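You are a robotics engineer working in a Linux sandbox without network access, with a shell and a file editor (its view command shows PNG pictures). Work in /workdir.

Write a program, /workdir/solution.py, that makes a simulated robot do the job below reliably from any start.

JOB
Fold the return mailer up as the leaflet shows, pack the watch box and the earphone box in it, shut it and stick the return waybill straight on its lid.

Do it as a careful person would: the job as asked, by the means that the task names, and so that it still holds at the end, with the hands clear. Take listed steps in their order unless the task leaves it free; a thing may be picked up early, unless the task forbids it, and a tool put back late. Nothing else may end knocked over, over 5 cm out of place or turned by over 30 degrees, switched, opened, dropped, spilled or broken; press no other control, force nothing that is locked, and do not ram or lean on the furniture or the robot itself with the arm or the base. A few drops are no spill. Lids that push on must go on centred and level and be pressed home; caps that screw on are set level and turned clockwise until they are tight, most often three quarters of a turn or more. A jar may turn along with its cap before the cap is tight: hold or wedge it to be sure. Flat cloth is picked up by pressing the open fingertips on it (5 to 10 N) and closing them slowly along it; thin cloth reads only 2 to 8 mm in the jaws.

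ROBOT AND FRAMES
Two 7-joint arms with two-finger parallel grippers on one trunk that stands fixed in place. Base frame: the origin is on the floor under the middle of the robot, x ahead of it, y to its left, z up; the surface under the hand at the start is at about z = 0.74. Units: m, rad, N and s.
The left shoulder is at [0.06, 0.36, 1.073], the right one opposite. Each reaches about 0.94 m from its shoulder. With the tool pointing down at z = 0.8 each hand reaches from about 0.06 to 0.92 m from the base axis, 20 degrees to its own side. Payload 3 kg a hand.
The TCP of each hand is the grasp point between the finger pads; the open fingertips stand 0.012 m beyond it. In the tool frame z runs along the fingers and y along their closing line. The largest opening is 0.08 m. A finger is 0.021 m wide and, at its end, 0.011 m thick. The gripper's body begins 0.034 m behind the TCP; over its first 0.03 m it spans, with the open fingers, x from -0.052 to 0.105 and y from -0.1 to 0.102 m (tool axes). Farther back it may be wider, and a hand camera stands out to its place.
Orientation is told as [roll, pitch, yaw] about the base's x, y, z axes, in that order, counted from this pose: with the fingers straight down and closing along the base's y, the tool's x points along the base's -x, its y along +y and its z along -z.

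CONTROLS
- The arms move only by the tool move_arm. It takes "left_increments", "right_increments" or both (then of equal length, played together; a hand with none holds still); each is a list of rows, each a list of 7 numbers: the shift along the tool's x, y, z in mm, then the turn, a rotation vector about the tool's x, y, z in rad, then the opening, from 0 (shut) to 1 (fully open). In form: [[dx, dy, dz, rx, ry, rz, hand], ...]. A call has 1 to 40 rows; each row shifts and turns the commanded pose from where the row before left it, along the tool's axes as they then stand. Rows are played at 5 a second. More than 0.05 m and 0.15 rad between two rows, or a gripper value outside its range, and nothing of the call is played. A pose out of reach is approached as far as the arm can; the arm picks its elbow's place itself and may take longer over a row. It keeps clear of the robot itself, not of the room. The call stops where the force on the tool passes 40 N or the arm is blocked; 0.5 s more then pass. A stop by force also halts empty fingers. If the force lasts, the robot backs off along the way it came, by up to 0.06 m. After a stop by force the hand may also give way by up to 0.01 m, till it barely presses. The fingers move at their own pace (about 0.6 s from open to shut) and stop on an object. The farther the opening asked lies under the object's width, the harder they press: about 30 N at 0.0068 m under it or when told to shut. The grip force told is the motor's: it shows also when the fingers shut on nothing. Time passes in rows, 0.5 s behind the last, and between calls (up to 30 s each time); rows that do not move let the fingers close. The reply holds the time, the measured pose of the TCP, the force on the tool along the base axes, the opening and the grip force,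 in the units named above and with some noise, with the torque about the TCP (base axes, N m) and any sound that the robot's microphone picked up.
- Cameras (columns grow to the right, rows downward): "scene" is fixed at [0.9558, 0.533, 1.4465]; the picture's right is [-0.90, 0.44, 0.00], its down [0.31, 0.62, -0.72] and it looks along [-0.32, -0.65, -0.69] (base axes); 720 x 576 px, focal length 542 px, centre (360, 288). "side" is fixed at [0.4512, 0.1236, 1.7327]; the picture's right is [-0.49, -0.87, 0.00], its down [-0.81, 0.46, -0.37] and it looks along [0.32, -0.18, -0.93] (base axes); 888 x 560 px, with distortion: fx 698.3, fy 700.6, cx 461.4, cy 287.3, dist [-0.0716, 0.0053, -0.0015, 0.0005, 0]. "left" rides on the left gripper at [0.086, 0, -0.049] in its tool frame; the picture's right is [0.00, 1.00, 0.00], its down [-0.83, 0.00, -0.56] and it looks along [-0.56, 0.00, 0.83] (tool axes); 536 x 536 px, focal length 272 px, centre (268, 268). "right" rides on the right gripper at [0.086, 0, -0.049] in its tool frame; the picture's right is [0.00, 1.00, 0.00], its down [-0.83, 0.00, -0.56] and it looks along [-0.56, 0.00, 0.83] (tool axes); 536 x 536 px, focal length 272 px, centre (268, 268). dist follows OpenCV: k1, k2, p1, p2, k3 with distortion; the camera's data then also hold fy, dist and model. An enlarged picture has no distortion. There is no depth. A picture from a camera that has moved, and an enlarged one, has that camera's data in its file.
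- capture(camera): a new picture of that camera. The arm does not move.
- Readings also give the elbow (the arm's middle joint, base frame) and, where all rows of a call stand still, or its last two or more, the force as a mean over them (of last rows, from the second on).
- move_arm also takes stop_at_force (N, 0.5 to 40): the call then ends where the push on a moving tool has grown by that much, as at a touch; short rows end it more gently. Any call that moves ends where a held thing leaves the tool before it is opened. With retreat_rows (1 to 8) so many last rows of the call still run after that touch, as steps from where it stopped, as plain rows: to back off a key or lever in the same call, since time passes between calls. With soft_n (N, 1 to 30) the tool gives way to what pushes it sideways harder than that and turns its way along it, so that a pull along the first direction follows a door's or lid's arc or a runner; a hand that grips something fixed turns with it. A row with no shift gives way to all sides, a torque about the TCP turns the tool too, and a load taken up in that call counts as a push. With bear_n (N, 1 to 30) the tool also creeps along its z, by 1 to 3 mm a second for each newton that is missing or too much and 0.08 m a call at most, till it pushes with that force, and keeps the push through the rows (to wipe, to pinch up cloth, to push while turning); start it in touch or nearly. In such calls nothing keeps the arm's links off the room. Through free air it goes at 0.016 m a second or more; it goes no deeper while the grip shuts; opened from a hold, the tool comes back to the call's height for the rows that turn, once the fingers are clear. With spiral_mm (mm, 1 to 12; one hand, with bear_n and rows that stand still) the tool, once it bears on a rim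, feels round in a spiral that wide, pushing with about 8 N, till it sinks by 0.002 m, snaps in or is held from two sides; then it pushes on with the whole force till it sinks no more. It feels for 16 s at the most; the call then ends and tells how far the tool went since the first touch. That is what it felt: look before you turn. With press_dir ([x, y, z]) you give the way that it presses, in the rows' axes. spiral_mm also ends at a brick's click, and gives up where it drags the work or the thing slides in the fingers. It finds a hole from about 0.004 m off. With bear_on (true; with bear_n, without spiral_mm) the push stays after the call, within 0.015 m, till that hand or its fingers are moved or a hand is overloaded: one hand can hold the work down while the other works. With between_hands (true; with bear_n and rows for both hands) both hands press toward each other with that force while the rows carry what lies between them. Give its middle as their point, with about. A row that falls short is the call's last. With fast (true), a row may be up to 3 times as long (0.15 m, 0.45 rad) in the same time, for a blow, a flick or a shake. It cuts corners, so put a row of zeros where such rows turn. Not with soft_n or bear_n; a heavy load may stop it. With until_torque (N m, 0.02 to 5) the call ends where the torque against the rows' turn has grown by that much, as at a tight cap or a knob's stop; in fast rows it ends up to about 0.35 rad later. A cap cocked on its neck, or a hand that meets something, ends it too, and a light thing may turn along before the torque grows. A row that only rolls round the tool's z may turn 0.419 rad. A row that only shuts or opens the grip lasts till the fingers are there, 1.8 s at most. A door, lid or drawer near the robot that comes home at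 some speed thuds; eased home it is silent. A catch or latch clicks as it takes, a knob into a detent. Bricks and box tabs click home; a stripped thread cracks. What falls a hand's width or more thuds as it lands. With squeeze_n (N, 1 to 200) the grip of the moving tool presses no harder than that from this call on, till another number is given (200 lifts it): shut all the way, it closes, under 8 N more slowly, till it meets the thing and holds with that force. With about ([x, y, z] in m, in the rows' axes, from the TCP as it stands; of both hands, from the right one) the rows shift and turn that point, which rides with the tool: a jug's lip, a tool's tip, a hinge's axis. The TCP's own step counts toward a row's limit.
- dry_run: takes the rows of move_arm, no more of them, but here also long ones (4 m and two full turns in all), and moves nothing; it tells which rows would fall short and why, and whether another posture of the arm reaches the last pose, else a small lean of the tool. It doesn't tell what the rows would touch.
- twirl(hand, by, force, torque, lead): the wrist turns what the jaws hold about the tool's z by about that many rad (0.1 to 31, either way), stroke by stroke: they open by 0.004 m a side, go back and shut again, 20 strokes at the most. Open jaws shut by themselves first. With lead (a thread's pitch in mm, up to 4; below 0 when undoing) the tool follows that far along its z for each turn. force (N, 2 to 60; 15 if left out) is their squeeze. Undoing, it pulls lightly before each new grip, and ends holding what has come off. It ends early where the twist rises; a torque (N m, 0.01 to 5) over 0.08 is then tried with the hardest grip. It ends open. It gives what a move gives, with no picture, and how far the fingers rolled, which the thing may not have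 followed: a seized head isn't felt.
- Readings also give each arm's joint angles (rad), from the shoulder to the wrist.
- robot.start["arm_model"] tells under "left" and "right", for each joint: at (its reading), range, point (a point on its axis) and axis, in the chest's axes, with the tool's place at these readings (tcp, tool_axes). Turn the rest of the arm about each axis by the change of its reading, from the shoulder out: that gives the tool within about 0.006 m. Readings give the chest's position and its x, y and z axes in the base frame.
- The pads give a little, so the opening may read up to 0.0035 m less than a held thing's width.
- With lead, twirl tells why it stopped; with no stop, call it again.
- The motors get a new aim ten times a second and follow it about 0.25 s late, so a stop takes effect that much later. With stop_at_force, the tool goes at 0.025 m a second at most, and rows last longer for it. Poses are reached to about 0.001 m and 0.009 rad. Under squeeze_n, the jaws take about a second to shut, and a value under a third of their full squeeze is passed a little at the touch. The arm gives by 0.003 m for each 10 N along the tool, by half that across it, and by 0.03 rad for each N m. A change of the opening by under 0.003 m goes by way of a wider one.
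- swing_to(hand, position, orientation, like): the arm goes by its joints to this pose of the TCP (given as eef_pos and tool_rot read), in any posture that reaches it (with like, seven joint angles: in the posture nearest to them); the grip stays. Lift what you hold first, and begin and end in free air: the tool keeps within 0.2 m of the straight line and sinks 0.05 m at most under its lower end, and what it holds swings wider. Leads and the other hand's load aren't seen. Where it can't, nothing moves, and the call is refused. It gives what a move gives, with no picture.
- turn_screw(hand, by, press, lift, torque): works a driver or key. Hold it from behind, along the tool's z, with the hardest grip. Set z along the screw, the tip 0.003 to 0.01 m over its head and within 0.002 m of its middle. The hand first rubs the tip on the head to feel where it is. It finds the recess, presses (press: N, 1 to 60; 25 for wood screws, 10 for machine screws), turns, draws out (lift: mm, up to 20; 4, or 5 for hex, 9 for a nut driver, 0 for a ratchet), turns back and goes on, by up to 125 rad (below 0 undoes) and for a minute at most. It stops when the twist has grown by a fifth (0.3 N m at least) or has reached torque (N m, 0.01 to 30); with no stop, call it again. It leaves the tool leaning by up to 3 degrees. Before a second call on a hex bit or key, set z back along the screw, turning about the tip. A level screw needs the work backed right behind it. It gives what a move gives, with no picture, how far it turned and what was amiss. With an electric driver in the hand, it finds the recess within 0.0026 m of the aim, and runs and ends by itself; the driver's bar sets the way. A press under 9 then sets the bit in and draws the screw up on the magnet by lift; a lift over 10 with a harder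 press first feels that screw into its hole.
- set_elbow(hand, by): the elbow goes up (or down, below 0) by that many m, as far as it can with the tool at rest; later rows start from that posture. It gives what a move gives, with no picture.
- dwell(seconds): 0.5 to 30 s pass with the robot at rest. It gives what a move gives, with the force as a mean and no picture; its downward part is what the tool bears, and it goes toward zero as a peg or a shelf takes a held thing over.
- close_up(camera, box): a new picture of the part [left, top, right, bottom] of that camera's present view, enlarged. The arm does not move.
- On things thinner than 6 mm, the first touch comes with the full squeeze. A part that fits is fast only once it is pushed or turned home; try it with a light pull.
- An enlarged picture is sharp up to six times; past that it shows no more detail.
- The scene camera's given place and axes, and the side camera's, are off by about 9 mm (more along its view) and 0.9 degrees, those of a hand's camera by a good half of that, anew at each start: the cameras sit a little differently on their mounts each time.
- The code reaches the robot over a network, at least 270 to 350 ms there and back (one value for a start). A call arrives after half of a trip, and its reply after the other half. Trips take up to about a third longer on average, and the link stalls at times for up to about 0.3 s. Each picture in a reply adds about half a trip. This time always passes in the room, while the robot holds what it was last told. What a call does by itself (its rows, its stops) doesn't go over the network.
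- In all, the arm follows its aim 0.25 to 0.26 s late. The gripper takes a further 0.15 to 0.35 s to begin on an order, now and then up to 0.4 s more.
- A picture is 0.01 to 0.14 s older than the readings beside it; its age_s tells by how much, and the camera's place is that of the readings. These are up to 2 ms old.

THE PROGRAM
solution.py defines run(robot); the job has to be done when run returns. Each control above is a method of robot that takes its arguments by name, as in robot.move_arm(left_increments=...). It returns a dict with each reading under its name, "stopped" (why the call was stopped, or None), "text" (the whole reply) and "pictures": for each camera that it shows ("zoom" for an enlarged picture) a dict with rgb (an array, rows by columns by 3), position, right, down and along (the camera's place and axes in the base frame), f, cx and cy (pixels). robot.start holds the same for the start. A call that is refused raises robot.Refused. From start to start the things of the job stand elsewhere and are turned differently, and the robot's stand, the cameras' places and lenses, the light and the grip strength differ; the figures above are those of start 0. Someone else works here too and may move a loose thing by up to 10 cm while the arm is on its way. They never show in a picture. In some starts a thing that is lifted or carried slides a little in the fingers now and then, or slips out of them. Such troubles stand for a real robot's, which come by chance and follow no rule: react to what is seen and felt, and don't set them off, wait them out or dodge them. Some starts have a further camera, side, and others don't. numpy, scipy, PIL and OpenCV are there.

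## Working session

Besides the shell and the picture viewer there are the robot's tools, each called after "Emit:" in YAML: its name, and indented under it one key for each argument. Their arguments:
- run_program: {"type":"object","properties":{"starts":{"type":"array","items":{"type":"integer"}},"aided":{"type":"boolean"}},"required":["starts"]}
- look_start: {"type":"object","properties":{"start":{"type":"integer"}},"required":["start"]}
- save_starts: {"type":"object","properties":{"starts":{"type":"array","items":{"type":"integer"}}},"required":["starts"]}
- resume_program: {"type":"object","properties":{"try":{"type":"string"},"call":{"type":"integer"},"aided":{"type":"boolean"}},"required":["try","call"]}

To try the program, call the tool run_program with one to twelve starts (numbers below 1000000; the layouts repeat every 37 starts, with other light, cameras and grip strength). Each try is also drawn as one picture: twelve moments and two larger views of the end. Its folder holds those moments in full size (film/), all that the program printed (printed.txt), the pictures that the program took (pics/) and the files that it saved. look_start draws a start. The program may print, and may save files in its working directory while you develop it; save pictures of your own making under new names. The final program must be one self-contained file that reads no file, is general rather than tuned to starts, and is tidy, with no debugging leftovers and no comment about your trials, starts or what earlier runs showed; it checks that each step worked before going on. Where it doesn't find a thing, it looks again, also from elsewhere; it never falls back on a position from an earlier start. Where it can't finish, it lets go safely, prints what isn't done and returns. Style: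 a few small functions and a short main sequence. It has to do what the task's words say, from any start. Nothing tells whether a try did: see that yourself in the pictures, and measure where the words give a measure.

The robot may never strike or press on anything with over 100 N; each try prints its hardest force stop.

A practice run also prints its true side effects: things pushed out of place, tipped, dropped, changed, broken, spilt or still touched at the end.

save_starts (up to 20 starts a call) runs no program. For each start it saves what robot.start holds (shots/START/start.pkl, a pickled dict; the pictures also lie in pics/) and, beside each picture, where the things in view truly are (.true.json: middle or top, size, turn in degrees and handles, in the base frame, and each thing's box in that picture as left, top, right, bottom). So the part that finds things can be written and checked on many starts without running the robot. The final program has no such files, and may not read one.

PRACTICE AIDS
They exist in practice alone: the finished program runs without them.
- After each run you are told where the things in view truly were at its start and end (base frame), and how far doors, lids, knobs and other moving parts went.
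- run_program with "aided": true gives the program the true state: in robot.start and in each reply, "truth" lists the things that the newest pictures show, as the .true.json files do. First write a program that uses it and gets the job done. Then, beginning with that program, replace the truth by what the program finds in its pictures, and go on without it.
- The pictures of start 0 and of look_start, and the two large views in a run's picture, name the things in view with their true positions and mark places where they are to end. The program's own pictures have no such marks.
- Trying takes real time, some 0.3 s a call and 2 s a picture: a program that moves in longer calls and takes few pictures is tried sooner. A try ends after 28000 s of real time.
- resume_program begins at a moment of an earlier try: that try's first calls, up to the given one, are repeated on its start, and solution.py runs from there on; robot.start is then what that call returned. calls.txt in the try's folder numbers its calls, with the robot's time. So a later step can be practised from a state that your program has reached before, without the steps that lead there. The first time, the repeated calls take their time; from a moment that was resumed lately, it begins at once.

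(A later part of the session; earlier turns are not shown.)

```bash
cd /workdir && cat src/a_base.py src/b_robot.py
```

```text
import re
from contextlib import suppress
from functools import partial
from itertools import accumulate, product

import cv2
import numpy as np
from scipy.spatial.distance import cdist
from scipy.spatial.transform import Rotation

# Lengths are in mm and angles in degrees unless a name says otherwise.
TABLE = 740.0
LEFT, RIGHT = -1, 1
NAME = {LEFT: 'left', RIGHT: 'right'}
DOWN = np.diag([-1.0, 1.0, -1.0])
X, Y, Z = np.eye(3)
REST = (0.2, -0.1, -0.1, 2.3, 0.2, 0.9, -1.0)
POSE = {'x': 10, 'y': 10, 'yaw': 6}
FEEDER = 75
DEPTH = 470
SLOPE = 55
VANTAGES = ((40, 320, 270, 90, -12), (20, 170, 360, 180, 8), (130, 250, 340, 130, -5))
HAND_OUTLINE = np.array([*product((-22, 22), (-100, -50, 50, 100), [-34]), *product([105], (-25, 25), [-40]), (0, -50, 12), (0, 50, 12)])
SIDE_ROOM = np.array([(130, 150), (170, 100), (170, 170), (215, 185), (250, 80), (265, 155), (315, 130), (365, 100), (372, 40), (380, -20), (362, -105), (310, -140), (255, -170), (200, -205)])


class Trouble(Exception):
    """A step did not work out."""


def cos(angle):
    return np.cos(np.radians(angle))


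def sin(angle):
    return np.sin(np.radians(angle))


def wrap(angle):
    return (angle + 180) % 360 - 180


def turn(axis, angle):
    return cv2.Rodrigues(np.asarray(axis, float) * np.radians(angle))[0]


def rotvec(matrix):
    return Rotation.from_matrix(matrix).as_rotvec()


def hand(azimuth, lean=0, tilt=0):
    """Tool axes: camera toward the azimuth, wrist leaning away from it and tilted along the jaws."""
    return turn(Z, azimuth + 180) @ DOWN @ turn(Y, lean) @ turn(X, tilt)


class Frame:
    """A place on the table. With side LEFT, poses written for the right hand come out mirrored."""

    def __init__(self, x, y, yaw, side=RIGHT, z=TABLE, pitch=0):
        self.x, self.y, self.yaw, self.side, self.pitch = x, y, yaw, side, pitch
        self.origin, self.axes = np.array([x, y, z]), turn(Z, yaw) @ turn(X, pitch)

    def on(self, side):
        return self.moved((0, 0, 0), 0, side)

    def moved(self, local, pitch=0, side=None):
        x, y, z = self.point(local)
        return Frame(x, y, self.yaw, side or self.side, z, self.pitch + pitch)

    def point(self, local):
        return self.origin + (np.asarray(local, float) * [self.side, 1, 1]) @ self.axes.T

    def local(self, point):
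        return (np.asarray(point, float) - self.origin) @ self.axes * [self.side, 1, 1]

    def pose(self, local, axes, gap=0, spot=(0, 0, 12), rows=None):
        """The waypoint that puts a spot of the tool at a local point, with the jaws a gap apart."""
        tcp = np.asarray(local, float) - axes @ spot
        axes = np.diag([self.side, 1, 1]) @ axes @ np.diag([1, self.side, 1])
        return self.point(tcp), self.axes @ axes, gap, rows


def shift(first, second):
    """How far apart two places are, counting a degree as 2 mm."""
    return np.hypot(first.x - second.x, first.y - second.y) + 2 * abs(wrap(first.yaw - second.yaw))


def raised(waypoint, by, rows=None):
    return waypoint[0] + by * Z, waypoint[1], waypoint[2], rows


def stay(rows, gap=None):
    return None, None, gap, rows


class Arm:
    """Kinematics of one arm, with balls (x, y, z, radius) that cover its links and the room they need."""
    HAND = np.array([(0, y, -55, 22) for y in range(-80, 81, 20)] + [(0, y, -78, 28) for y in range(-75, 76, 25)]
                    + [(0, 0, -z, r) for z, r in ((125, 47), (160, 50), (200, 56), (245, 58))] + [(0, -62, -125, 42), (0, 62, -125, 42)]
                    + [(-38, 0, -52, 18), (-38, 0, -75, 18), (92, 0, -57, 22), (70, 0, -72, 9), (50, 0, -86, 9)], float)
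    FINGERS = np.array([(0, way * y, z, r) for way in (-1, 1) for y, z, r in ((5, 4, 8), (13, -14, 9), (17, -27, 11))], float)
    FOREARM = np.array([(0, -5, 65), (0, 55, 65), (15, 78, 55), (55, 94, 48), (95, 94, 46), (135, 82, 44), (175, 55, 53), (215, 15, 68), (260, 0, 68)])

    def __init__(self, start, side):
        model, chest = start['arm_model'][NAME[side]], np.array(start['chest axes'])
        origin = np.array(start['chest position']) * 1000
        self.side, self.zero, self.limits = side, np.array(model['at']), np.array(model['range'])
        self.points = np.array(model['point']) @ chest * 1000 + origin
        self.axes = np.array(model['axis']) @ chest
        self.axes /= np.linalg.norm(self.axes, axis=1, keepdims=True)
        self.tcp = np.array(model['tcp']) @ chest * 1000 + origin
        self.tool = Rotation.from_matrix((np.array(model['tool_axes']) @ chest).T).as_matrix()
        self.twists = np.zeros((7, 4, 4))
        self.twists[:, :3] = np.concatenate([np.cross(np.eye(3), self.axes[:, None]), np.cross(self.points, self.axes)[..., None]], axis=2)

    def forward(self, joints):
        """The TCP, the tool's axes, and a point on each joint's axis with that axis."""
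        change = (joints - self.zero)[:, None, None]
        moves = np.array(list(accumulate(np.eye(4) + np.sin(change) * self.twists + (1 - np.cos(change)) * self.twists @ self.twists, np.matmul)))
        spins, shifts = moves[:, :3, :3], moves[:, :3, 3]
        return spins[6] @ self.tcp + shifts[6], spins[6] @ self.tool, (spins @ self.points[..., None])[..., 0] + shifts, (spins @ self.axes[..., None])[..., 0]

    def linearise(self, joints):
        tcp, tool, points, hinges = self.forward(joints)
        (a, b, c), (x, y, z) = hinges.T, (tcp - points).T / 1000
        return tcp, tool, np.array([b * z - c * y, c * x - a * z, a * y - b * x, 0.3 * a, 0.3 * b, 0.3 * c])

    def solve(self, joints, position, axes, rounds=5):
        """The nearest joint angles for a pose, and by how much they miss it."""
        for _ in range(rounds):
            tcp, tool, jacobian = self.linearise(joints)
            error = np.r_[(position - tcp) / 1000, 0.3 * cv2.Rodrigues(axes @ tool.T)[0].ravel()]
            if np.linalg.norm(error) < 3e-4:
                break
            change = jacobian.T @ np.linalg.solve(jacobian @ jacobian.T + 1e-4 * np.eye(6), error)
            joints = np.clip(joints + change * min(1, 0.3 / abs(change).max()), *self.limits.T)
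        return joints, 1000 * np.linalg.norm(error)

    def outward(self, position):
        return (position - self.points[1]) * (1, 1, 0)

    def room(self, joints):
        return np.minimum(joints - self.limits[:, 0], self.limits[:, 1] - joints).min()

    def follow(self, joints, samples):
        """The largest miss along a path, how easy the path is (1 at best) and the arm's balls at each row."""
        miss, ease, balls = 0, 1, []
        for position, axes, gap in samples:
            before, (joints, error) = joints, self.solve(joints, position, axes)
            balls.append(self.balls(joints, gap))
            elbow, miss = balls[-1][-1], max(miss, error)
            ease = min(ease, self.room(joints) / 0.2, (joints[5] + 0.05) / 0.35, (2.1 - abs(joints[[0, 2]]).max()) / 0.5, 1.5 - error / 4,
                       (0.75 - abs(joints - before).max()) / 0.4, (-self.side * elbow[1] - 130) / 90, (elbow[2] - TABLE - 330) / 100)
        return miss, ease, balls

    def sound(self, joints):
        elbow = self.forward(joints)[2][3]
        return self.room(joints) > 0.05 and abs(joints[0]) < 1.8 and elbow[2] > TABLE + 330 and elbow[1] * self.side < -130

    def postures(self, position, axes):
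        """Quite different postures that reach the same pose."""
        seeds = product((-1, 0, 1), (-2.2, -1, 1, 2.2), (-2.5, -0.8, 0.9))
        found = [self.solve(np.array([a, -0.2, -a, 2.3, b, 0.9, c]), position, axes, 40) for a, b, c in seeds]
        return [posture for posture, error in found if error < 1 and self.sound(posture)]

    def swivels(self, joints):
        """Chains of postures that swing the elbow while the hand stays where it is."""
        (position, axes, jacobian), chains = self.linearise(joints), []
        for way in np.outer((-1, 1), np.linalg.svd(jacobian)[2][-1]):
            chain = [joints]
            for _ in range(7):
                free = np.linalg.svd(self.linearise(chain[-1])[2])[2][-1]
                way = free * np.sign(free @ way)
                posture, error = self.solve(chain[-1] + 0.5 * way, position, axes, 10)
                if error > 1 or not self.sound(posture):
                    break
                chain = chain + [posture]
                chains.append(chain)
        return chains

    def balls(self, joints, gap):
        tcp, tool, points, hinges = self.forward(joints)
        local = np.vstack([self.HAND, self.FINGERS + np.sign(self.FINGERS) * (0, gap / 2, 0, 0)])
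        wrist, forearm = points[5], hinges[4] * np.sign(hinges[4] @ (points[5] - points[3]))
        centres = np.vstack([tcp + local[:, :3] @ tool.T, wrist + self.FOREARM[:, :2] @ (-forearm, hinges[5] * self.side),
                             (wrist + tcp - 207 * tool[:, 2]) / 2, points[2], points[3]])
        return np.column_stack([centres, np.concatenate([local[:, 3], self.FOREARM[:, 2], (58, 75, 85)])])


def clearance(first, second):
    """The least distance between the arms, given the balls of each at every row."""
    pairs = [(first[min(row, len(first) - 1)], second[min(row, len(second) - 1)]) for row in range(max(len(first), len(second)))]
    return min((cdist(a[:, :3], b[:, :3]) - a[:, 3:] - b[:, 3]).min() for a, b in pairs)


class Bot:
    """Moves the hands through waypoints (position, axes, gap, rows) given in the base frame."""

    def __init__(self, robot):
        self.robot, self.last, self.clicks = robot, robot.start, 0
        self.arm = {side: Arm(robot.start, side) for side in NAME}
        self.aim = {side: self.pose(side) for side in NAME}
        self.gap = {side: min(80, self.width(side)) for side in NAME}

    def call(self, control, **arguments):
        """Use one of the robot's controls, and count the clicks that it has heard."""
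        reply = getattr(self.robot, control)(**arguments)
        self.clicks += reply['text'].count('click')
        return reply

    def read(self, side, key):
        return np.array(self.last[f'{NAME[side]}_{key}'])

    def pose(self, side):
        return self.read(side, 'eef_pos') * 1000, Rotation.from_euler('xyz', self.read(side, 'tool_rot')).as_matrix() @ DOWN

    def width(self, side):
        return float(self.read(side, 'grip_width')) * 1000

    def force(self, side):
        mean = f'{NAME[side]}_mean force' in self.last
        return self.read(side, 'mean force' if mean else 'contact_force')

    def samples(self, side, waypoints, step=45, start=None):
        """One (position, axes, gap) for each row."""
        (position, axes), gap, out = start or self.aim[side], self.gap[side], []
        for to, to_axes, to_gap, rows in waypoints:
            shift = np.zeros(3) if to is None else to - position
            twist = np.zeros(3) if to_axes is None else rotvec(axes.T @ to_axes)
            widen = 0 if to_gap is None else to_gap - gap
            rows = max(rows or 1, int(np.ceil(max(np.linalg.norm(shift) / (48 if rows else step), np.linalg.norm(twist) / 0.14))))
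            for part in np.arange(1, rows + 1) / rows:
                out.append((position + shift * part, axes @ cv2.Rodrigues(twist * part)[0], gap + widen * (part if to is not None else 1)))
            position, axes, gap = out[-1]
        return out

    def follow(self, side, samples, joints=None):
        joints = self.read(side, 'joint angles') if joints is None else joints
        return self.arm[side].follow(joints, samples or [(*self.pose(side), self.gap[side])])

    def rehearse(self, plan):
        """The largest miss, the ease and the least clearance between the arms."""
        misses, eases, balls = zip(*(self.follow(side, plan.get(side)) for side in NAME))
        return max(misses), min(ease for side, ease in zip(NAME, eases) if side in plan), clearance(*balls)

    def move(self, paths, step=45):
        plan = {side: self.samples(side, path, step) for side, path in paths.items()}
        miss, _, clear = self.rehearse(plan)
        if miss > 8 or clear < -5:
            raise Trouble('the arms cannot make this move')
        self.play(plan)

    def escape(self, side, path):
        """A move out of a tight spot, made even where the arm cannot follow all of it exactly."""
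        self.play({side: self.samples(side, path)})

    def play(self, plan):
        length = max(map(len, plan.values()))
        for first in range(0, length, 40):
            rows = {}
            for side, samples in plan.items():
                rows[NAME[side] + '_increments'] = []
                for row in range(first, min(first + 40, length)):
                    (position, axes), (to, to_axes, gap) = self.aim[side], samples[min(row, len(samples) - 1)]
                    change = np.r_[(to - position) @ axes, rotvec(axes.T @ to_axes), np.clip(gap / 80, 0, 1)]
                    rows[NAME[side] + '_increments'].append(change.round(7).tolist())
                    self.aim[side], self.gap[side] = (to, to_axes), gap
            self.last = self.call('move_arm', **rows)
            if self.last['stopped']:
                self.aim = {side: self.pose(side) for side in NAME}
                lost = re.search(r'row (\d+) \((\w+) hand\): the held thing left', self.last['stopped'])
                if not lost or self.gap[LEFT if lost[2] == NAME[LEFT] else RIGHT] < 5:
                    raise Trouble(self.last['stopped'])
                row = first + int(lost[1]) - 1
                rest = {side: [(*sample, 1) for sample in samples[min(row, len(samples) - 1):]] for side, samples in plan.items()}
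                return self.move(rest)
        for side in plan:
            if np.linalg.norm(self.pose(side)[0] - self.aim[side][0]) > 14 + 0.35 * np.linalg.norm(self.force(side)):
                self.aim[side] = self.pose(side)
                raise Trouble('an arm fell short')

    def route(self, side, path, height):
        """Waypoints up to a height, across and down to the path's start, turning the way that suits the wrist."""
        (position, axes), (to, to_axes, gap, _) = self.aim[side], path[0]
        start, end = (np.r_[p[:2], max(p[2], TABLE + height)] for p in (position, to))
        headings = [np.degrees(np.arctan2(m[1, 0] + m[0, 1], m[0, 0] - m[1, 1])) for m in (axes, to_axes)]
        leans = [rotvec(hand(heading).T @ m) for heading, m in zip(headings, (axes, to_axes))]
        shortest, ways = wrap(headings[1] - headings[0]), []
        for by in [shortest] + [shortest - 360 * np.sign(shortest)] * int(abs(shortest) > 20):
            rows = int(np.ceil(max(np.linalg.norm(end - start) / 45, np.hypot(np.radians(by), np.linalg.norm(leans[1] - leans[0])) / 0.125, 1)))
            across = [(start + (end - start) * part, hand(headings[0] + by * part) @ cv2.Rodrigues(leans[0] + (leans[1] - leans[0]) * part)[0], gap, None)
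                      for part in np.arange(1, rows + 1) / rows]
            way = [(start, axes, None, None)] + across + path[:1]
            ways.append((self.follow(side, self.samples(side, way + path[1:]))[1], way))
            if ways[-1][0] > 0:
                break
        return max(ways, key=lambda way: way[0])[1]

    def arrange(self, paths, enough=0.9):
        """Swing the elbows, with the hands at rest, into postures that suit the paths; tells how well they do."""
        plan = {side: self.samples(side, path) for side, path in paths.items()}
        _, ease, clear = self.rehearse(plan)
        if ease > enough and clear > 15 + 35 * enough:
            return enough
        options = []
        for side in NAME:
            joints = self.read(side, 'joint angles')
            chains = [[joints]] + (self.arm[side].swivels(joints) if side in plan else [])
            options.append([(chain, *self.follow(side, plan.get(side), chain[-1])[1:]) for chain in chains])

        def merit(pair):
            chains, eases, balls = zip(*pair)
            worst = min((clearance(*balls) - 15) / 35, *(ease for side, ease in zip(NAME, eases) if side in plan))
            return worst + 0.1 * sum(eases) - 0.02 * sum(map(len, chains))
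        for side, (chain, _, _) in zip(NAME, max(product(*options), key=merit)):
            all(self.swing(side, posture) for posture in chain[1:])
        _, ease, clear = self.rehearse(plan)
        return min(ease, (clear - 15) / 35)

    def swing(self, side, posture, pose=None):
        """Change the posture by a joint move; tells whether the arm found a way."""
        position, axes = pose or self.aim[side]
        posture = self.arm[side].solve(np.array(posture, float), position, axes, 30)[0]
        try:
            self.last = self.call('swing_to', hand=NAME[side], position=(position / 1000).tolist(), like=posture.tolist(),
                                  orientation=Rotation.from_matrix(axes @ DOWN).as_euler('xyz').tolist())
        except self.robot.Refused:
            return False
        self.aim[side] = self.pose(side) if self.last['stopped'] else (position, axes)
        return not self.last['stopped']

    def best_posture(self, side, path):
        """The merit of the posture from which a path is easiest, and that posture, high over the path's start."""
        over = np.r_[path[0][0][:2], max(path[0][0][2], TABLE + 260)], path[0][1]
        samples, other, options = self.samples(side, path, start=over), self.follow(-side, None)[2], [(-9, REST, over)]
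        for posture in self.arm[side].postures(*over):
            _, ease, balls = self.follow(side, samples, posture)
            options.append((min(ease, (clearance(balls, other) - 15) / 35) - 0.02 * abs(posture - REST).sum(), posture, over))
        return max(options, key=lambda option: option[0])

    def leap(self, side, path):
        """Get to a path's start by a joint move where the wrist cannot turn there in its stride."""
        position, axes = self.aim[side]
        self.escape(side, [(np.r_[position[:2], max(position[2], TABLE + 260)], axes, path[0][2], None)])
        if not self.swing(side, *self.best_posture(side, path)[1:]):
            raise Trouble('the arm finds no way')
        self.move({side: path[:1]})

    def go(self, paths, height=170):
        """Travel over everything to the starts of the paths; one hand waits for the other where they would meet."""
        routes = {side: self.route(side, path, height) for side, path in paths.items()}
        orders = [routes] + [{**routes, side: [stay(len(self.samples(-side, routes[-side])))] + routes[side]}
                             for side in routes if -side in routes]
        clearances = []
        for order in orders:
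            clearances.append(self.rehearse({side: self.samples(side, path) for side, path in order.items()})[2])
            if clearances[-1] > 40:
                break
        order = orders[np.argmax(clearances)]
        if self.arrange(order, 0.4) > -0.3:
            self.move(order)
        else:
            for side, path in paths.items():
                self.leap(side, path)
        if self.arrange(paths) < -0.3 and len(paths) == 1:
            self.leap(*paths, *paths.values())

    def visit(self, side, path, height=170):
        self.go({side: path}, height)
        self.move({side: path[1:]})

    def wait(self, seconds):
        self.last = self.call('dwell', seconds=seconds)
```

```bash
cd /workdir && cat src/c_see.py
```

```text
def slab(outline, low, high):
    return np.array([(x, y, z) for z in (low, high) for x, y in outline], float)


def oblong(length, width):
    return [(length / 2 * a, width / 2 * b) for a, b in ((-1, -1), (1, -1), (1, 1), (-1, 1))]


def rim(corners):
    """Points along a polygon's sides."""
    corners = np.asarray(corners, float)
    return np.vstack([corners + (np.roll(corners, 1, axis=0) - corners) * part for part in (0, 0.25, 0.5, 0.75)])


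def blank():
    """The mailer's panels as name: (parent, a point on the crease, its axis, slab). A side's names carry the side."""
    def whole(half):
        return slab(half + [(-x, y) for x, y in half[::-1]], -1.5, 1.5)
    panels = {'base': (None, 0 * X, X, whole([(103.3, -61.5), (103.3, 61.5)])),
              'front': ('base', -61.5 * Y, -X, whole([(100, -124.4), (100, -61.5)])),
              'back': ('base', 61.5 * Y, X, whole([(100, 61.5), (100, 124.4)])),
              'lid': ('back', 124.4 * Y, X, whole([(92, 124.4), (92, 244.5)])),
              'tuck': ('lid', 244.5 * Y, X, whole([(87.5, 244.5), (87.5, 280), (81, 295), (66, 302)]))}
    ear = [(100, 64.5), (153, 64.5), (157, 68.5), (157, 106.5), (132, 120), (100, 122.5)]
    for side, (name, parent, outline) in product(NAME, (
            ('back ear', 'back', ear), ('front ear', 'front', [(x, -y) for x, y in ear]),
            ('wing', 'lid', [(92, 127), (110, 133), (128, 151), (146, 177.5), (146, 218.5), (92, 238)]),
            ('outer', 'base', [(103.3, -63.5), (166.3, -63.5), (166.3, 63.5), (103.3, 63.5)]),
            ('top', 'outer', [(166.3, -59.3), (173.1, -59.3), (173.1, 59.3), (166.3, 59.3)]),
            ('inner', 'top', [(173.1, -59.3), (234, -56.3), (234, 56.3), (173.1, 59.3)]))):
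        solid = slab([(side * x, y) for x, y in outline], -1.5, 1.5)
        panels[name, side] = (parent if parent in panels else (parent, side), side * outline[0][0] * X, -side * Y, solid)
    return panels


class Thing:
    """Something to be found in pictures: its colour, its shape and its state (x, y, yaw and more)."""
    DOUBT = 0.25

    def __init__(self, name, colour, size=(0, 0, 0), **state):
        self.name, self.colour, self.size, self.state = name, colour, size, state
        self.farthest, self.rigid = None, set()

    @property
    def frame(self):
        return Frame(self.state['x'], self.state['y'], self.state['yaw'])

    def parts(self, state):
        return [slab(oblong(*self.size[:2]), 0, self.size[2]) + state.get('z', 0) * Z]

    def solids(self, state=None):
        state = state or self.state
        frame = Frame(state['x'], state['y'], state['yaw'])
        return [frame.point(part) for part in self.parts(state)]

    def probes(self):
        """Points that should show the thing's colour (weight over 0) and points that should not."""
        top = self.parts(self.state)[0][4:]
        edge = np.vstack([top, (top + np.roll(top, 1, axis=0)) / 2]) - top.mean(0)
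        points = np.vstack([edge * 0.4, edge * 0.8, edge + 14 * np.sign(edge.round())]) + top.mean(0)
        return points, np.repeat([0.5, 0.5, -1], 8) / 16

    def distance(self, points):
        """How far the nearest of some points lies outside the thing, as it stands on the table."""
        beyond = abs(self.frame.local(points)) - np.multiply(self.size, (0.5, 0.5, 1))
        return (np.linalg.norm(beyond.clip(0), axis=-1) + beyond.max(-1).clip(None, 0)).min(-1)

    def put(self, frame):
        self.state.update(x=frame.x, y=frame.y, yaw=frame.yaw)


class Pinched(Thing):
    """A sheet in the jaws. Its state is its place in a frame that lies between the fingers."""

    def __init__(self, sheet, jaws, **state):
        super().__init__(sheet.name, (sheet.colour[0], 'card', 'table'), sheet.size, **state)
        self.jaws = jaws

    def solids(self, state=None):
        return [self.jaws.point(solid - TABLE * Z) for solid in super().solids(state)]


class Mailer(Thing):
    PANELS, DOUBT = blank(), 0

    def parts(self, state):
        placed = {None: (np.eye(3), 1.5 * Z)}
        for name, (parent, crease, axis, _) in self.PANELS.items():
            (axes, origin), fold = placed[parent], turn(axis, state.get(name, 0))
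            placed[name] = axes @ fold, origin + axes @ (crease - fold @ crease)
        return [placed[name][1] + panel[3] @ placed[name][0].T for name, panel in self.PANELS.items()]

    def probes(self):
        parts = self.parts(self.state)
        inside = np.vstack([(part.mean(0) + part[:len(part) // 2]) / 2 for part in parts])
        grid = np.array(list(product(range(-270, 271, 30), range(-160, 341, 30), [0])), float)
        hulls = [cv2.convexHull(part[:, :2].astype(np.float32)) for part in parts]
        ring = np.array([point for point in grid if -40 < max(cv2.pointPolygonTest(hull, point[:2], True) for hull in hulls) < -10])
        return np.vstack([inside, ring]), np.r_[np.full(len(inside), 0.5 / len(inside)), np.full(len(ring), -0.5 / len(ring))]

    def outline(self):
        """Points along the edges that are low enough to touch things on the table."""
        points = np.vstack([rim(part[:len(part) // 2]) for part in self.parts(self.state)])
        return np.unique(points[points[:, 2] < 80].round(), axis=0)


def table_colour(rgb):
    """The green of the table as a camera renders it, as logarithms."""
    light = np.log(cv2.GaussianBlur(rgb, (0, 0), 2) + 3.0).reshape(-1, 3)
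    light = light[light[:, 1] > 4]
    green = light @ (-0.5, 1, -0.5)
    return np.median(light[green > np.percentile(green, 97) - 0.05], axis=0)


class View:
    """A picture with its camera's place. The mount holds the camera's errors: a shift in mm, a turn in degrees."""

    def __init__(self, camera, picture, table, mount, balls):
        rgb = picture['rgb']
        if 'dist' in picture:
            lens, plain = (np.array([[picture['f'], 0, picture['cx']], [0, picture[fy], picture['cy']], [0, 0, 1]]) for fy in ('fy', 'f'))
            rgb = cv2.undistort(rgb, lens, np.array(picture['dist']), None, plain)
        self.camera, self.mount, self.shape = camera, mount, rgb.shape[:2]
        self.position = np.array(picture['position']) * 1000
        self.axes = np.array([picture[key] for key in ('right', 'down', 'along')]).T
        self.focal, self.centre = picture['f'], np.array([picture['cx'], picture['cy']]) - 0.5
        light = np.log(cv2.GaussianBlur(rgb.astype(np.float32), (0, 0), 1) + 3) - table
        red, blue, bright = light[..., 0] - light[..., 1], light[..., 2] - light[..., 1], light[..., 1]
        clear = ~self.hidden(balls)
        grey = (np.hypot(red - 0.16, blue - 0.105) < 0.08) & clear
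        self.masks = {'table': (np.hypot(red, blue) < 0.09) & (bright > -0.9),
                      'card': (red - blue > 0.35) & (red < 0.7) & (blue < -0.05) & (bright > -0.8),
                      'blue': (blue - red > 0.25) & (blue > 0.25) & (bright > -1.3),
                      'white': grey & (bright > -0.1), 'dark': clear & (bright < -0.3)}

    def hidden(self, balls):
        """Where the arms are in the picture."""
        canvas = np.zeros(self.shape, np.uint8)
        for (*_, radius), local, pixel in zip(balls, self.local(balls[:, :3]), self.project(balls[:, :3])):
            if local[2] > radius + 15:
                cv2.circle(canvas, pixel.astype(int), int(self.focal * (radius + 6) / local[2]), 1, -1)
        return canvas > 0

    def local(self, points, mount=None):
        mount = self.mount if mount is None else mount
        return ((points - self.position) @ self.axes - mount[:3]) @ turn(mount[3:], 1)

    def project(self, points, mount=None):
        local = self.local(points, mount)
        return self.focal * local[..., :2] / np.maximum(local[..., 2:], 10) + self.centre

    def short_of(self, x):
        """Where the picture shows the table's plane short of a line across it."""
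        rows, columns = np.indices(self.shape)
        rays = np.dstack([columns - self.centre[0], rows - self.centre[1], np.full(self.shape, self.focal)]) @ (self.axes @ turn(self.mount[3:], 1)).T
        return rays[..., 0] * (self.position[2] - TABLE) < rays[..., 2] * (self.position[0] - x)

    def evidence(self, thing):
        """1 where a thing's colour shows, -1 where what should lie around it shows, 0 where something else does."""
        own, *others = (self.masks[name].astype(np.uint8) for name in thing.colour)
        own = cv2.morphologyEx(own & self.short_of(thing.farthest) if thing.farthest else own, cv2.MORPH_CLOSE, np.ones((5, 5)))
        return np.where(own, 1, -np.max(others, axis=0).astype(np.float32)).astype(np.float32)

    def sample(self, image, points):
        return cv2.remap(image, self.project(points).astype(np.float32), None, cv2.INTER_LINEAR)

    def cover(self, solids, mount=None):
        """How much of each cell of 4 x 4 pixels the solids fill."""
        canvas = np.zeros((self.shape[0] // 4 * 8, self.shape[1] // 4 * 8), np.uint8)
        pixels = ((self.project(np.vstack(solids), mount) * 2 + 0.5) * 16).round().astype(np.int32)
        for corners in np.split(pixels, np.cumsum([len(solid) for solid in solids[:-1]], dtype=int)):
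            cv2.fillConvexPoly(canvas, cv2.convexHull(corners), 255, shift=4)
        return cv2.resize(canvas, None, fx=1 / 8, fy=1 / 8, interpolation=cv2.INTER_AREA).astype(np.float32) / 255

    def cells(self, thing):
        """For each cell, how much of it tells anything and how much of it shows the thing's colour."""
        evidence = self.evidence(thing)[:self.shape[0] // 4 * 4, :self.shape[1] // 4 * 4]
        known = cv2.morphologyEx(abs(evidence), cv2.MORPH_CLOSE, np.ones((5, 5)))
        return [cv2.resize(image, None, fx=1 / 4, fy=1 / 4, interpolation=cv2.INTER_AREA) for image in (known, (known + evidence) / 2)]


class Match:
    """Compares a thing's outline with some pictures, and changes its state to suit them."""

    def __init__(self, views, thing):
        self.thing, points = thing, np.vstack(thing.solids()) if 'x' in thing.state else None
        self.views = [view for view in views if points is None or view.local(points)[:, 2].min() > 20]
        self.cells = [view.cells(thing) for view in self.views]

    def misfit(self, changes, blur=1):
        state, rows = {**self.thing.state, **changes}, []
        solids = self.thing.solids(state)
        for view, (known, shown) in zip(self.views, self.cells):
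            mount = np.array([state.get((view.camera, index), view.mount[index]) for index in range(6)])
            rows.append(cv2.GaussianBlur(known * view.cover(solids, mount) - shown, (0, 0), blur).ravel())
        return np.concatenate(rows)

    def cost(self, changes):
        return (self.misfit(changes) ** 2).sum()

    def shares(self):
        """The shares of the outline's inside that speak for the thing and against it; both are 0 where it is hidden."""
        covers = [view.cover(self.thing.solids()) for view in self.views]
        known, shown = np.sum([[(cover * image).sum() for image in cells] for cover, cells in zip(covers, self.cells)] + [(0, 0)], axis=0)
        return np.array([shown, known - shown]) / (known + 3)

    def agreement(self):
        return self.shares()[0]

    def search(self, centre, reach, yaws, step=12):
        """The best place for the thing on a grid."""
        points, weights = self.thing.probes()
        grid = np.array([(x, y, TABLE) for x, y in product(*(c + np.arange(-r, r + 1, step) for c, r in zip(centre, reach)))])
        images = [cv2.GaussianBlur(view.evidence(self.thing), (0, 0), 3) for view in self.views]
        scores = np.array([np.sum([view.sample(image, grid[:, None] + points @ turn(Z, yaw).T) @ weights
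                                   for view, image in zip(self.views, images)], axis=0) for yaw in yaws])
        row, column = np.unravel_index(scores.argmax(), scores.shape)
        return {'x': grid[column, 0], 'y': grid[column, 1], 'yaw': float(yaws[row])}

    def settle(self, reach, turns, step=12):
        """Move the thing to the best place around its last one, if the pictures speak against that one."""
        place = self.thing.frame
        found = self.search((place.x, place.y), reach, place.yaw + np.array(turns), step)
        if self.cost(found) < self.cost({}) and self.shares()[1] > self.thing.DOUBT:
            self.thing.state.update(found)
        self.fit(POSE, (4, 2.5, 1.5))

    def scan(self, fold):
        """Try a fold at all angles; it stays at the expected one unless the pictures speak against that."""
        expected = self.thing.state[fold]
        self.thing.state[fold] = min(np.arange(expected % 10, 130, 10), key=lambda angle: self.cost({fold: angle}) + ((angle - expected) / 25) ** 2)

    def refine(self, folds):
        """Fit the place and all known folds; the given folds are new, and may be far from what is expected."""
        spreads = {**POSE, **{key: 10 for key in self.thing.state if key in Mailer.PANELS and key not in self.thing.rigid}}
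        self.fit({key: spread for key, spread in spreads.items() if key not in folds}, (2.5, 1.5) if folds else (3,))
        for fold in folds:
            self.scan(fold)
        self.fit(spreads)
        return dict(self.thing.state)

    def fit(self, spreads, blurs=(2.5, 1.5, 1)):
        """Gauss-Newton steps on the entries of the state that have a spread."""
        def residual(values):
            return np.r_[self.misfit(dict(zip(spreads, values)), blur), 0.7 * (values - first) / spread]
        spread = np.array(list(spreads.values()), float)
        values = first = np.array([self.thing.state.get(key, 0) for key in spreads], float)
        for blur in np.repeat(blurs, 2):
            steps = np.diag(spread / 10 * blur)
            jacobian = np.array([residual(values + step) - residual(values - step) for step in steps]) / 2
            values = values - np.clip(np.linalg.solve(jacobian @ jacobian.T, jacobian @ residual(values)), -8, 8) @ steps
        self.thing.state.update(zip(spreads, values))


def table_edge(views, frame):
    """Where the frame's x axis comes onto the table, seen from cameras that are over the table."""
    xs = np.arange(-520.0, 0)
    grid, steps = frame.point(np.stack(np.broadcast_arrays(xs[:, None], np.arange(-450.0, 450, 15), 0), axis=-1)), 0
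    for view in views:
        table, off = (view.sample(mask.astype(np.float32), grid) for mask in (view.masks['table'], ~view.masks['table'] & ~view.masks['card']))
        steps = steps + (np.roll(off, 3, axis=0) * np.roll(table, -3, axis=0)).sum(1)
    return frame.point((xs[cv2.GaussianBlur(steps[5:-5], (0, 0), 2).argmax() + 5], 0, 0))


class Eyes:
    """All the cameras that this start has."""

    def __init__(self, bot):
        self.bot, pictures = bot, bot.robot.start['pictures']
        self.tables = {camera: table_colour(picture['rgb']) for camera, picture in pictures.items()}
        self.mounts = {camera: np.zeros(6) for camera in pictures}
        self.views, self.moment = [self.view(camera, picture) for camera, picture in pictures.items()], bot.last

    def view(self, camera, picture):
        balls = np.vstack([self.bot.follow(side, None)[2][0] for side in NAME])
        return View(camera, picture, self.tables[camera], self.mounts[camera], balls)

    def look(self):
        """New pictures, unless the robot has done nothing since the last ones."""
        if self.moment is not self.bot.last:
            self.views = [self.view(camera, self.bot.call('capture', camera=camera)['pictures'][camera]) for camera in self.mounts]
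            self.moment = self.bot.last
        return self.views

    def near(self):
        """New pictures of the hands' cameras alone."""
        return [view for view in self.look() if view.camera in NAME.values()]

    def calibrate(self, looks, mailer):
        """The flat blank serves as a target for finding how each camera sits on its mount; tells whether the looks agree."""
        spreads = {(camera, index): (4 if index < 3 else 0.6) * (1 if camera in NAME.values() else 2)
                   for camera in self.mounts for index in range(6)}
        Match(sum(looks, []), mailer).fit({**POSE, **spreads}, (4, 2.5, 1.5, 1))
        for camera, index in spreads:
            self.mounts[camera][index] = mailer.state.pop((camera, index))
        place = mailer.frame
        Match(looks[-1], mailer).fit(POSE)
        return shift(place, mailer.frame) < 3

    def track(self, thing, folds=()):
        """Find a thing in the newest pictures, with the angles of its folds; tells whether it is there."""
        before, place, match = dict(thing.state), thing.frame, Match(self.views, thing)
        thing.state.update(folds)
        expected, best = dict(thing.state), match.refine(folds)
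        for search in (((132, 132), range(-40, 41, 10), 12), ((330, 600), range(-90, 90, 15), 15)):
            thing.state.update(expected)
            match.settle(*search)
            if shift(place, thing.frame) > 6:
                best = min(best, match.refine(folds), key=match.cost)
            thing.state.update(best)
            if match.agreement() > 0.6:
                return True
        thing.state = before
        return False

    def moved(self, thing):
        """Whether new pictures show a thing away from where it was."""
        before, place = dict(thing.state), thing.frame
        Match(self.look(), thing).settle((132, 132), range(-40, 41, 10))
        distance = shift(place, thing.frame)
        thing.state.update(before)
        return distance > 12
```

```bash
cd /workdir && cat src/d_job.py
```

```text
class Job:
    """What is known of the things, the frame by which a hand holds the mailer, and the way to put back what a hand carries."""

    def __init__(self, robot):
        self.bot = Bot(robot)
        self.eyes = Eyes(self.bot)
        self.mailer = Mailer('mailer', ('card', 'table'))
        self.waybill = Thing('waybill', ('white', 'dark', 'table'), (60, 102, 0), z=FEEDER)
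        self.boxes = [Thing('earphone box', ('white', 'table'), (85, 52, 18)), Thing('watch box', ('blue', 'table'), (125, 50, 19))]
        self.edge, self.left_edge, self.held, self.load = None, None, None, {}


def park(job, vantage=VANTAGES[0]):
    """Take the free hands to where their cameras see the mailer."""
    bot, frame, (ahead, out, height, azimuth, lean) = job.bot, job.mailer.frame, vantage
    poses = {side: (np.array([np.clip(frame.x + ahead, 520, 640), frame.y - side * out, TABLE + height]), hand(-side * azimuth, lean), 80, None)
             for side in NAME if side not in job.load and not (job.held and job.held.side == side)}
    paths = {side: [pose] for side, pose in poses.items() if np.linalg.norm(pose[0] - bot.aim[side][0]) > 25}
    if paths:
        bot.go(paths, 270)
    for side in paths:
        rest = bot.arm[side].solve(np.array(REST), *bot.aim[side], 30)[0]
        if abs(bot.read(side, 'joint angles') - rest).max() > 0.6:
            bot.swing(side, rest)


def find(job, thing, folds=()):
    """Where a thing is now; if it doesn't show, look from elsewhere."""
    for vantage in VANTAGES:
        park(job, vantage)
        job.eyes.look()
        if job.eyes.track(thing, folds):
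            return thing.frame
    raise Trouble(f'the {thing.name} is nowhere to be seen')


def approach(job, thing, paths, height):
    """Go to the starts of the paths and make sure that the thing is still where they expect it."""
    job.bot.go(paths, height)
    if job.eyes.moved(thing):
        raise Trouble(f'the {thing.name} has been moved')


def bring(job, side, plan, height):
    """Take a load to the start of a path that is planned on the mailer, and follow the mailer if it gets moved."""
    for _ in range(3):
        path = plan(find(job, job.mailer))
        job.bot.go({side: path}, height)
        if not job.eyes.moved(job.mailer):
            return path
    raise Trouble('the mailer does not stay in place')


def survey(job):
    """Find the blank, calibrate the cameras on it, then find the table's edges and the other things."""
    eyes, mailer, looks = job.eyes, job.mailer, []
    mailer.state = Match(eyes.views, mailer).search((560, 0), (240, 330), np.arange(-180, 180, 10), 15)
    for vantage in VANTAGES[1::-1]:
        park(job, vantage)
        looks.append(eyes.look())
    if not eyes.track(mailer) or not eyes.calibrate(looks, mailer):
        raise Trouble('the blank does not show in one place')
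    job.edge = table_edge(eyes.near(), Frame(700, mailer.frame.y - 100, 0))[0]
    job.left_edge = table_edge(eyes.near(), Frame(job.edge + 200, mailer.frame.y + 150, -90))[1]
    for thing in job.boxes + [job.waybill]:
        thing.farthest = job.edge + DEPTH + 12
        thing.state.update(Match(sum(looks, []), thing).search((640, mailer.frame.y), (320, 560), np.arange(-180, 0, 15)))
        find(job, thing)


def beyond_back(job, points):
    """How far some points reach into the back of the table, where the leaflet leans."""
    return (points[..., 0] - 0.3 * (points[..., 2] - TABLE)).max(-1) - job.edge - DEPTH


def crowding(job, points):
    """A cost for each set of points, by how near it comes to the feeder, the boxes and the back of the table."""
    feeder = Thing('feeder', (), (120, 150, FEEDER))
    feeder.put(job.waybill.frame.moved((0, 20, 0)))
    cost = 5 * (20 - feeder.distance(points)).clip(0) + 5 * beyond_back(job, points).clip(0)
    return cost + sum((12 - box.distance(points)).clip(0) for box in job.boxes if not box.state.get('z'))


def awkwardness(job, side, waypoint):
    """A cost for a hand's pose low over the table, by what it comes near, the robot included, and by the arm's reach."""
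    position, axes, _, _ = waypoint
    reach, outline = np.linalg.norm(job.bot.arm[side].outward(position)), position + HAND_OUTLINE @ axes.T
    return 5 * crowding(job, outline) + 8 * max(205 - outline[:, 0].min(), 0) + 20 * max(reach - 750, 0) + 8 * max(330 - reach, 0)


def shoving(job, points):
    """A cost for each set of points, by how near to the table's left edge it would push the boxes."""
    cost = 0
    for box in job.boxes:
        low, high = box.solids()[0].min(0), box.solids()[0].max(0)
        abreast = (points[..., 0] > low[0] - 8) & (points[..., 0] < high[0] + 8) & (points[..., 2] < high[2] + 3)
        room = np.inf if box.state.get('z') else max(job.left_edge - box.frame.y - 40, 0)
        cost = cost + 60 * ((points[..., 1] - low[1]) * abreast - room).max(-1).clip(0)
    return cost


def find_way(job, x, span, room=((0, 0),), holder=None):
    """The least crowded way for the mailer to a square place at x, with y in a span, some room about it and room for an arm that holds it."""
    start, outline = find(job, job.mailer), job.mailer.outline()
    for thing in job.boxes + [job.waybill]:
        job.eyes.track(thing)
    grid = np.array([(x + ahead, y, TABLE) for ahead in range(-90, 201, 10) for y in range(-240, 241, 10) if x + ahead > job.edge + 50])
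    twist = wrap(-90 - start.yaw)
    yaws = start.yaw + np.linspace(0, twist, 7 + int(abs(twist) / 12))[1:]
    costs, steps, choices = cdist([start.origin], grid, 'sqeuclidean') / 300, cdist(grid, grid, 'sqeuclidean') / 300, []
    for yaw in yaws:
        choices.append(costs.argmin(0))
        points = grid[:, None] + outline @ turn(Z, yaw).T
        total = costs.min(0) + crowding(job, points) + shoving(job, points) + (grid[:, 0] + 170 * abs(cos(yaw)) - 740).clip(0)
        costs = total[:, None] + steps
    total += crowding(job, grid[:, None] + slab(room, 0, 0) @ turn(Z, -90).T)
    total += 30 * (abs(grid[:, 0] - x) + abs(grid[:, 1] - grid[:, 1].clip(*span))) + 40 * ((grid[:, 1] - np.mean(span)) / np.ptp(span)) ** 2
    if holder:
        total += 60 * (405 - np.linalg.norm(job.bot.arm[holder].outward(grid - (135, 82 * holder, 0)), axis=1)).clip(0)
    cells = [total.argmin()]
    for choice in choices[:0:-1]:
        cells.insert(0, choice[cells[0]])
    return [start] + [Frame(*grid[cell, :2], yaw) for cell, yaw in zip(cells, yaws)]


def nearer_hand(frame):
    return LEFT if frame.y > 0 else RIGHT


def hold_front(frame, angle, lift=0, rows=None, gap=0, tool=None):
    """The pose whose jaws lie about the front wall when that stands at an angle."""
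    point = [82, -61.5 - 51 * cos(angle), 1.5 + 51 * sin(angle) + lift]
    return frame.pose(point, turn(X, 90 - (tool or angle)) @ hand(0, -12), gap, (0, 0, 0), rows)


def hold(job, side, ahead=(), inset=0):
    """Have the front wall in a hand's jaws. It is taken anew if it has shifted in them, or if the arm's posture doesn't suit the path ahead."""
    bot = job.bot
    if job.held and (job.held.side != side or bot.follow(side, bot.samples(side, ahead))[1] < 0.1
                     or shift(job.held, find(job, job.mailer).on(side).moved((-inset, 0, 0))) > 10):
        let_go(job)
    if not job.held:
        frame, angle = find(job, job.mailer).on(side).moved((-inset, 0, 0)), job.mailer.state['front']
        steep = np.clip(angle + 14, 62, 89)
        around = hold_front(frame, angle, -1, 5, 60, steep)
        over = raised(around, 45)
        path = [(over[0] - job.mailer.state.get('back', 0) / 2 * frame.axes[:, 1], *over[1:]), over, around, hold_front(frame, angle, -1, 2, 30, steep),
                hold_front(frame, steep, rows=4), stay(3), hold_front(frame, 89, 1, 4), hold_front(frame, 89)]
        approach(job, job.mailer, {side: path + list(ahead)}, 150)
        bot.move({side: path})
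        job.held, job.mailer.state['front'] = frame, 89
    if not 1.2 < bot.width(side) < 5:
        raise Trouble('the front wall is not in the jaws')


def carry(job, side, way, ahead=(), angle=89):
    """Draw the mailer by its front wall along a way, unless it is about at the way's end."""
    path = [hold_front(place.on(side), angle, 2) for place in way[1:]] + [hold_front(way[-1].on(side), angle)]
    if shift(way[0], way[-1]) > 16 or angle != 89:
        hold(job, side, path + list(ahead))
        job.bot.move({side: path}, step=18)
        job.held, job.mailer.state['front'] = way[-1].on(side), angle
        job.mailer.put(job.held)


def let_go(job):
    if job.held:
        side, job.held = job.held.side, None
        position = job.bot.aim[side][0]
        job.bot.move({side: [stay(3, 50), (position + 35 * Z, None, None, None), (position + 60 * Z - 45 * X, None, None, None)]})


def back_off(job):
    """Put down what the hands carry, open them, and draw each back along its fingers and away from the other."""
    bot, held, job.held = job.bot, job.held, None
    for side in (-held.side, held.side) if held else NAME:
        with suppress(Trouble):
            if held and side == held.side and bot.width(side) > 1.2:
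                bot.move({side: [hold_front(held, 80, 3)]}, step=15)
            if side in job.load:
                bot.visit(side, job.load.pop(side), 110)
        position, axes = bot.aim[side]
        back = position - 80 * axes[:, 2]
        back[0] = max(back[0], min(position[0] + 70, 380))
        with suppress(Trouble):
            if position[2] < TABLE + 255:
                bot.escape(side, [stay(3, min(80, bot.width(side) + 25)), (back, None, None, 6), (back + (10, -50 * side, 20), None, None, 3)])
```

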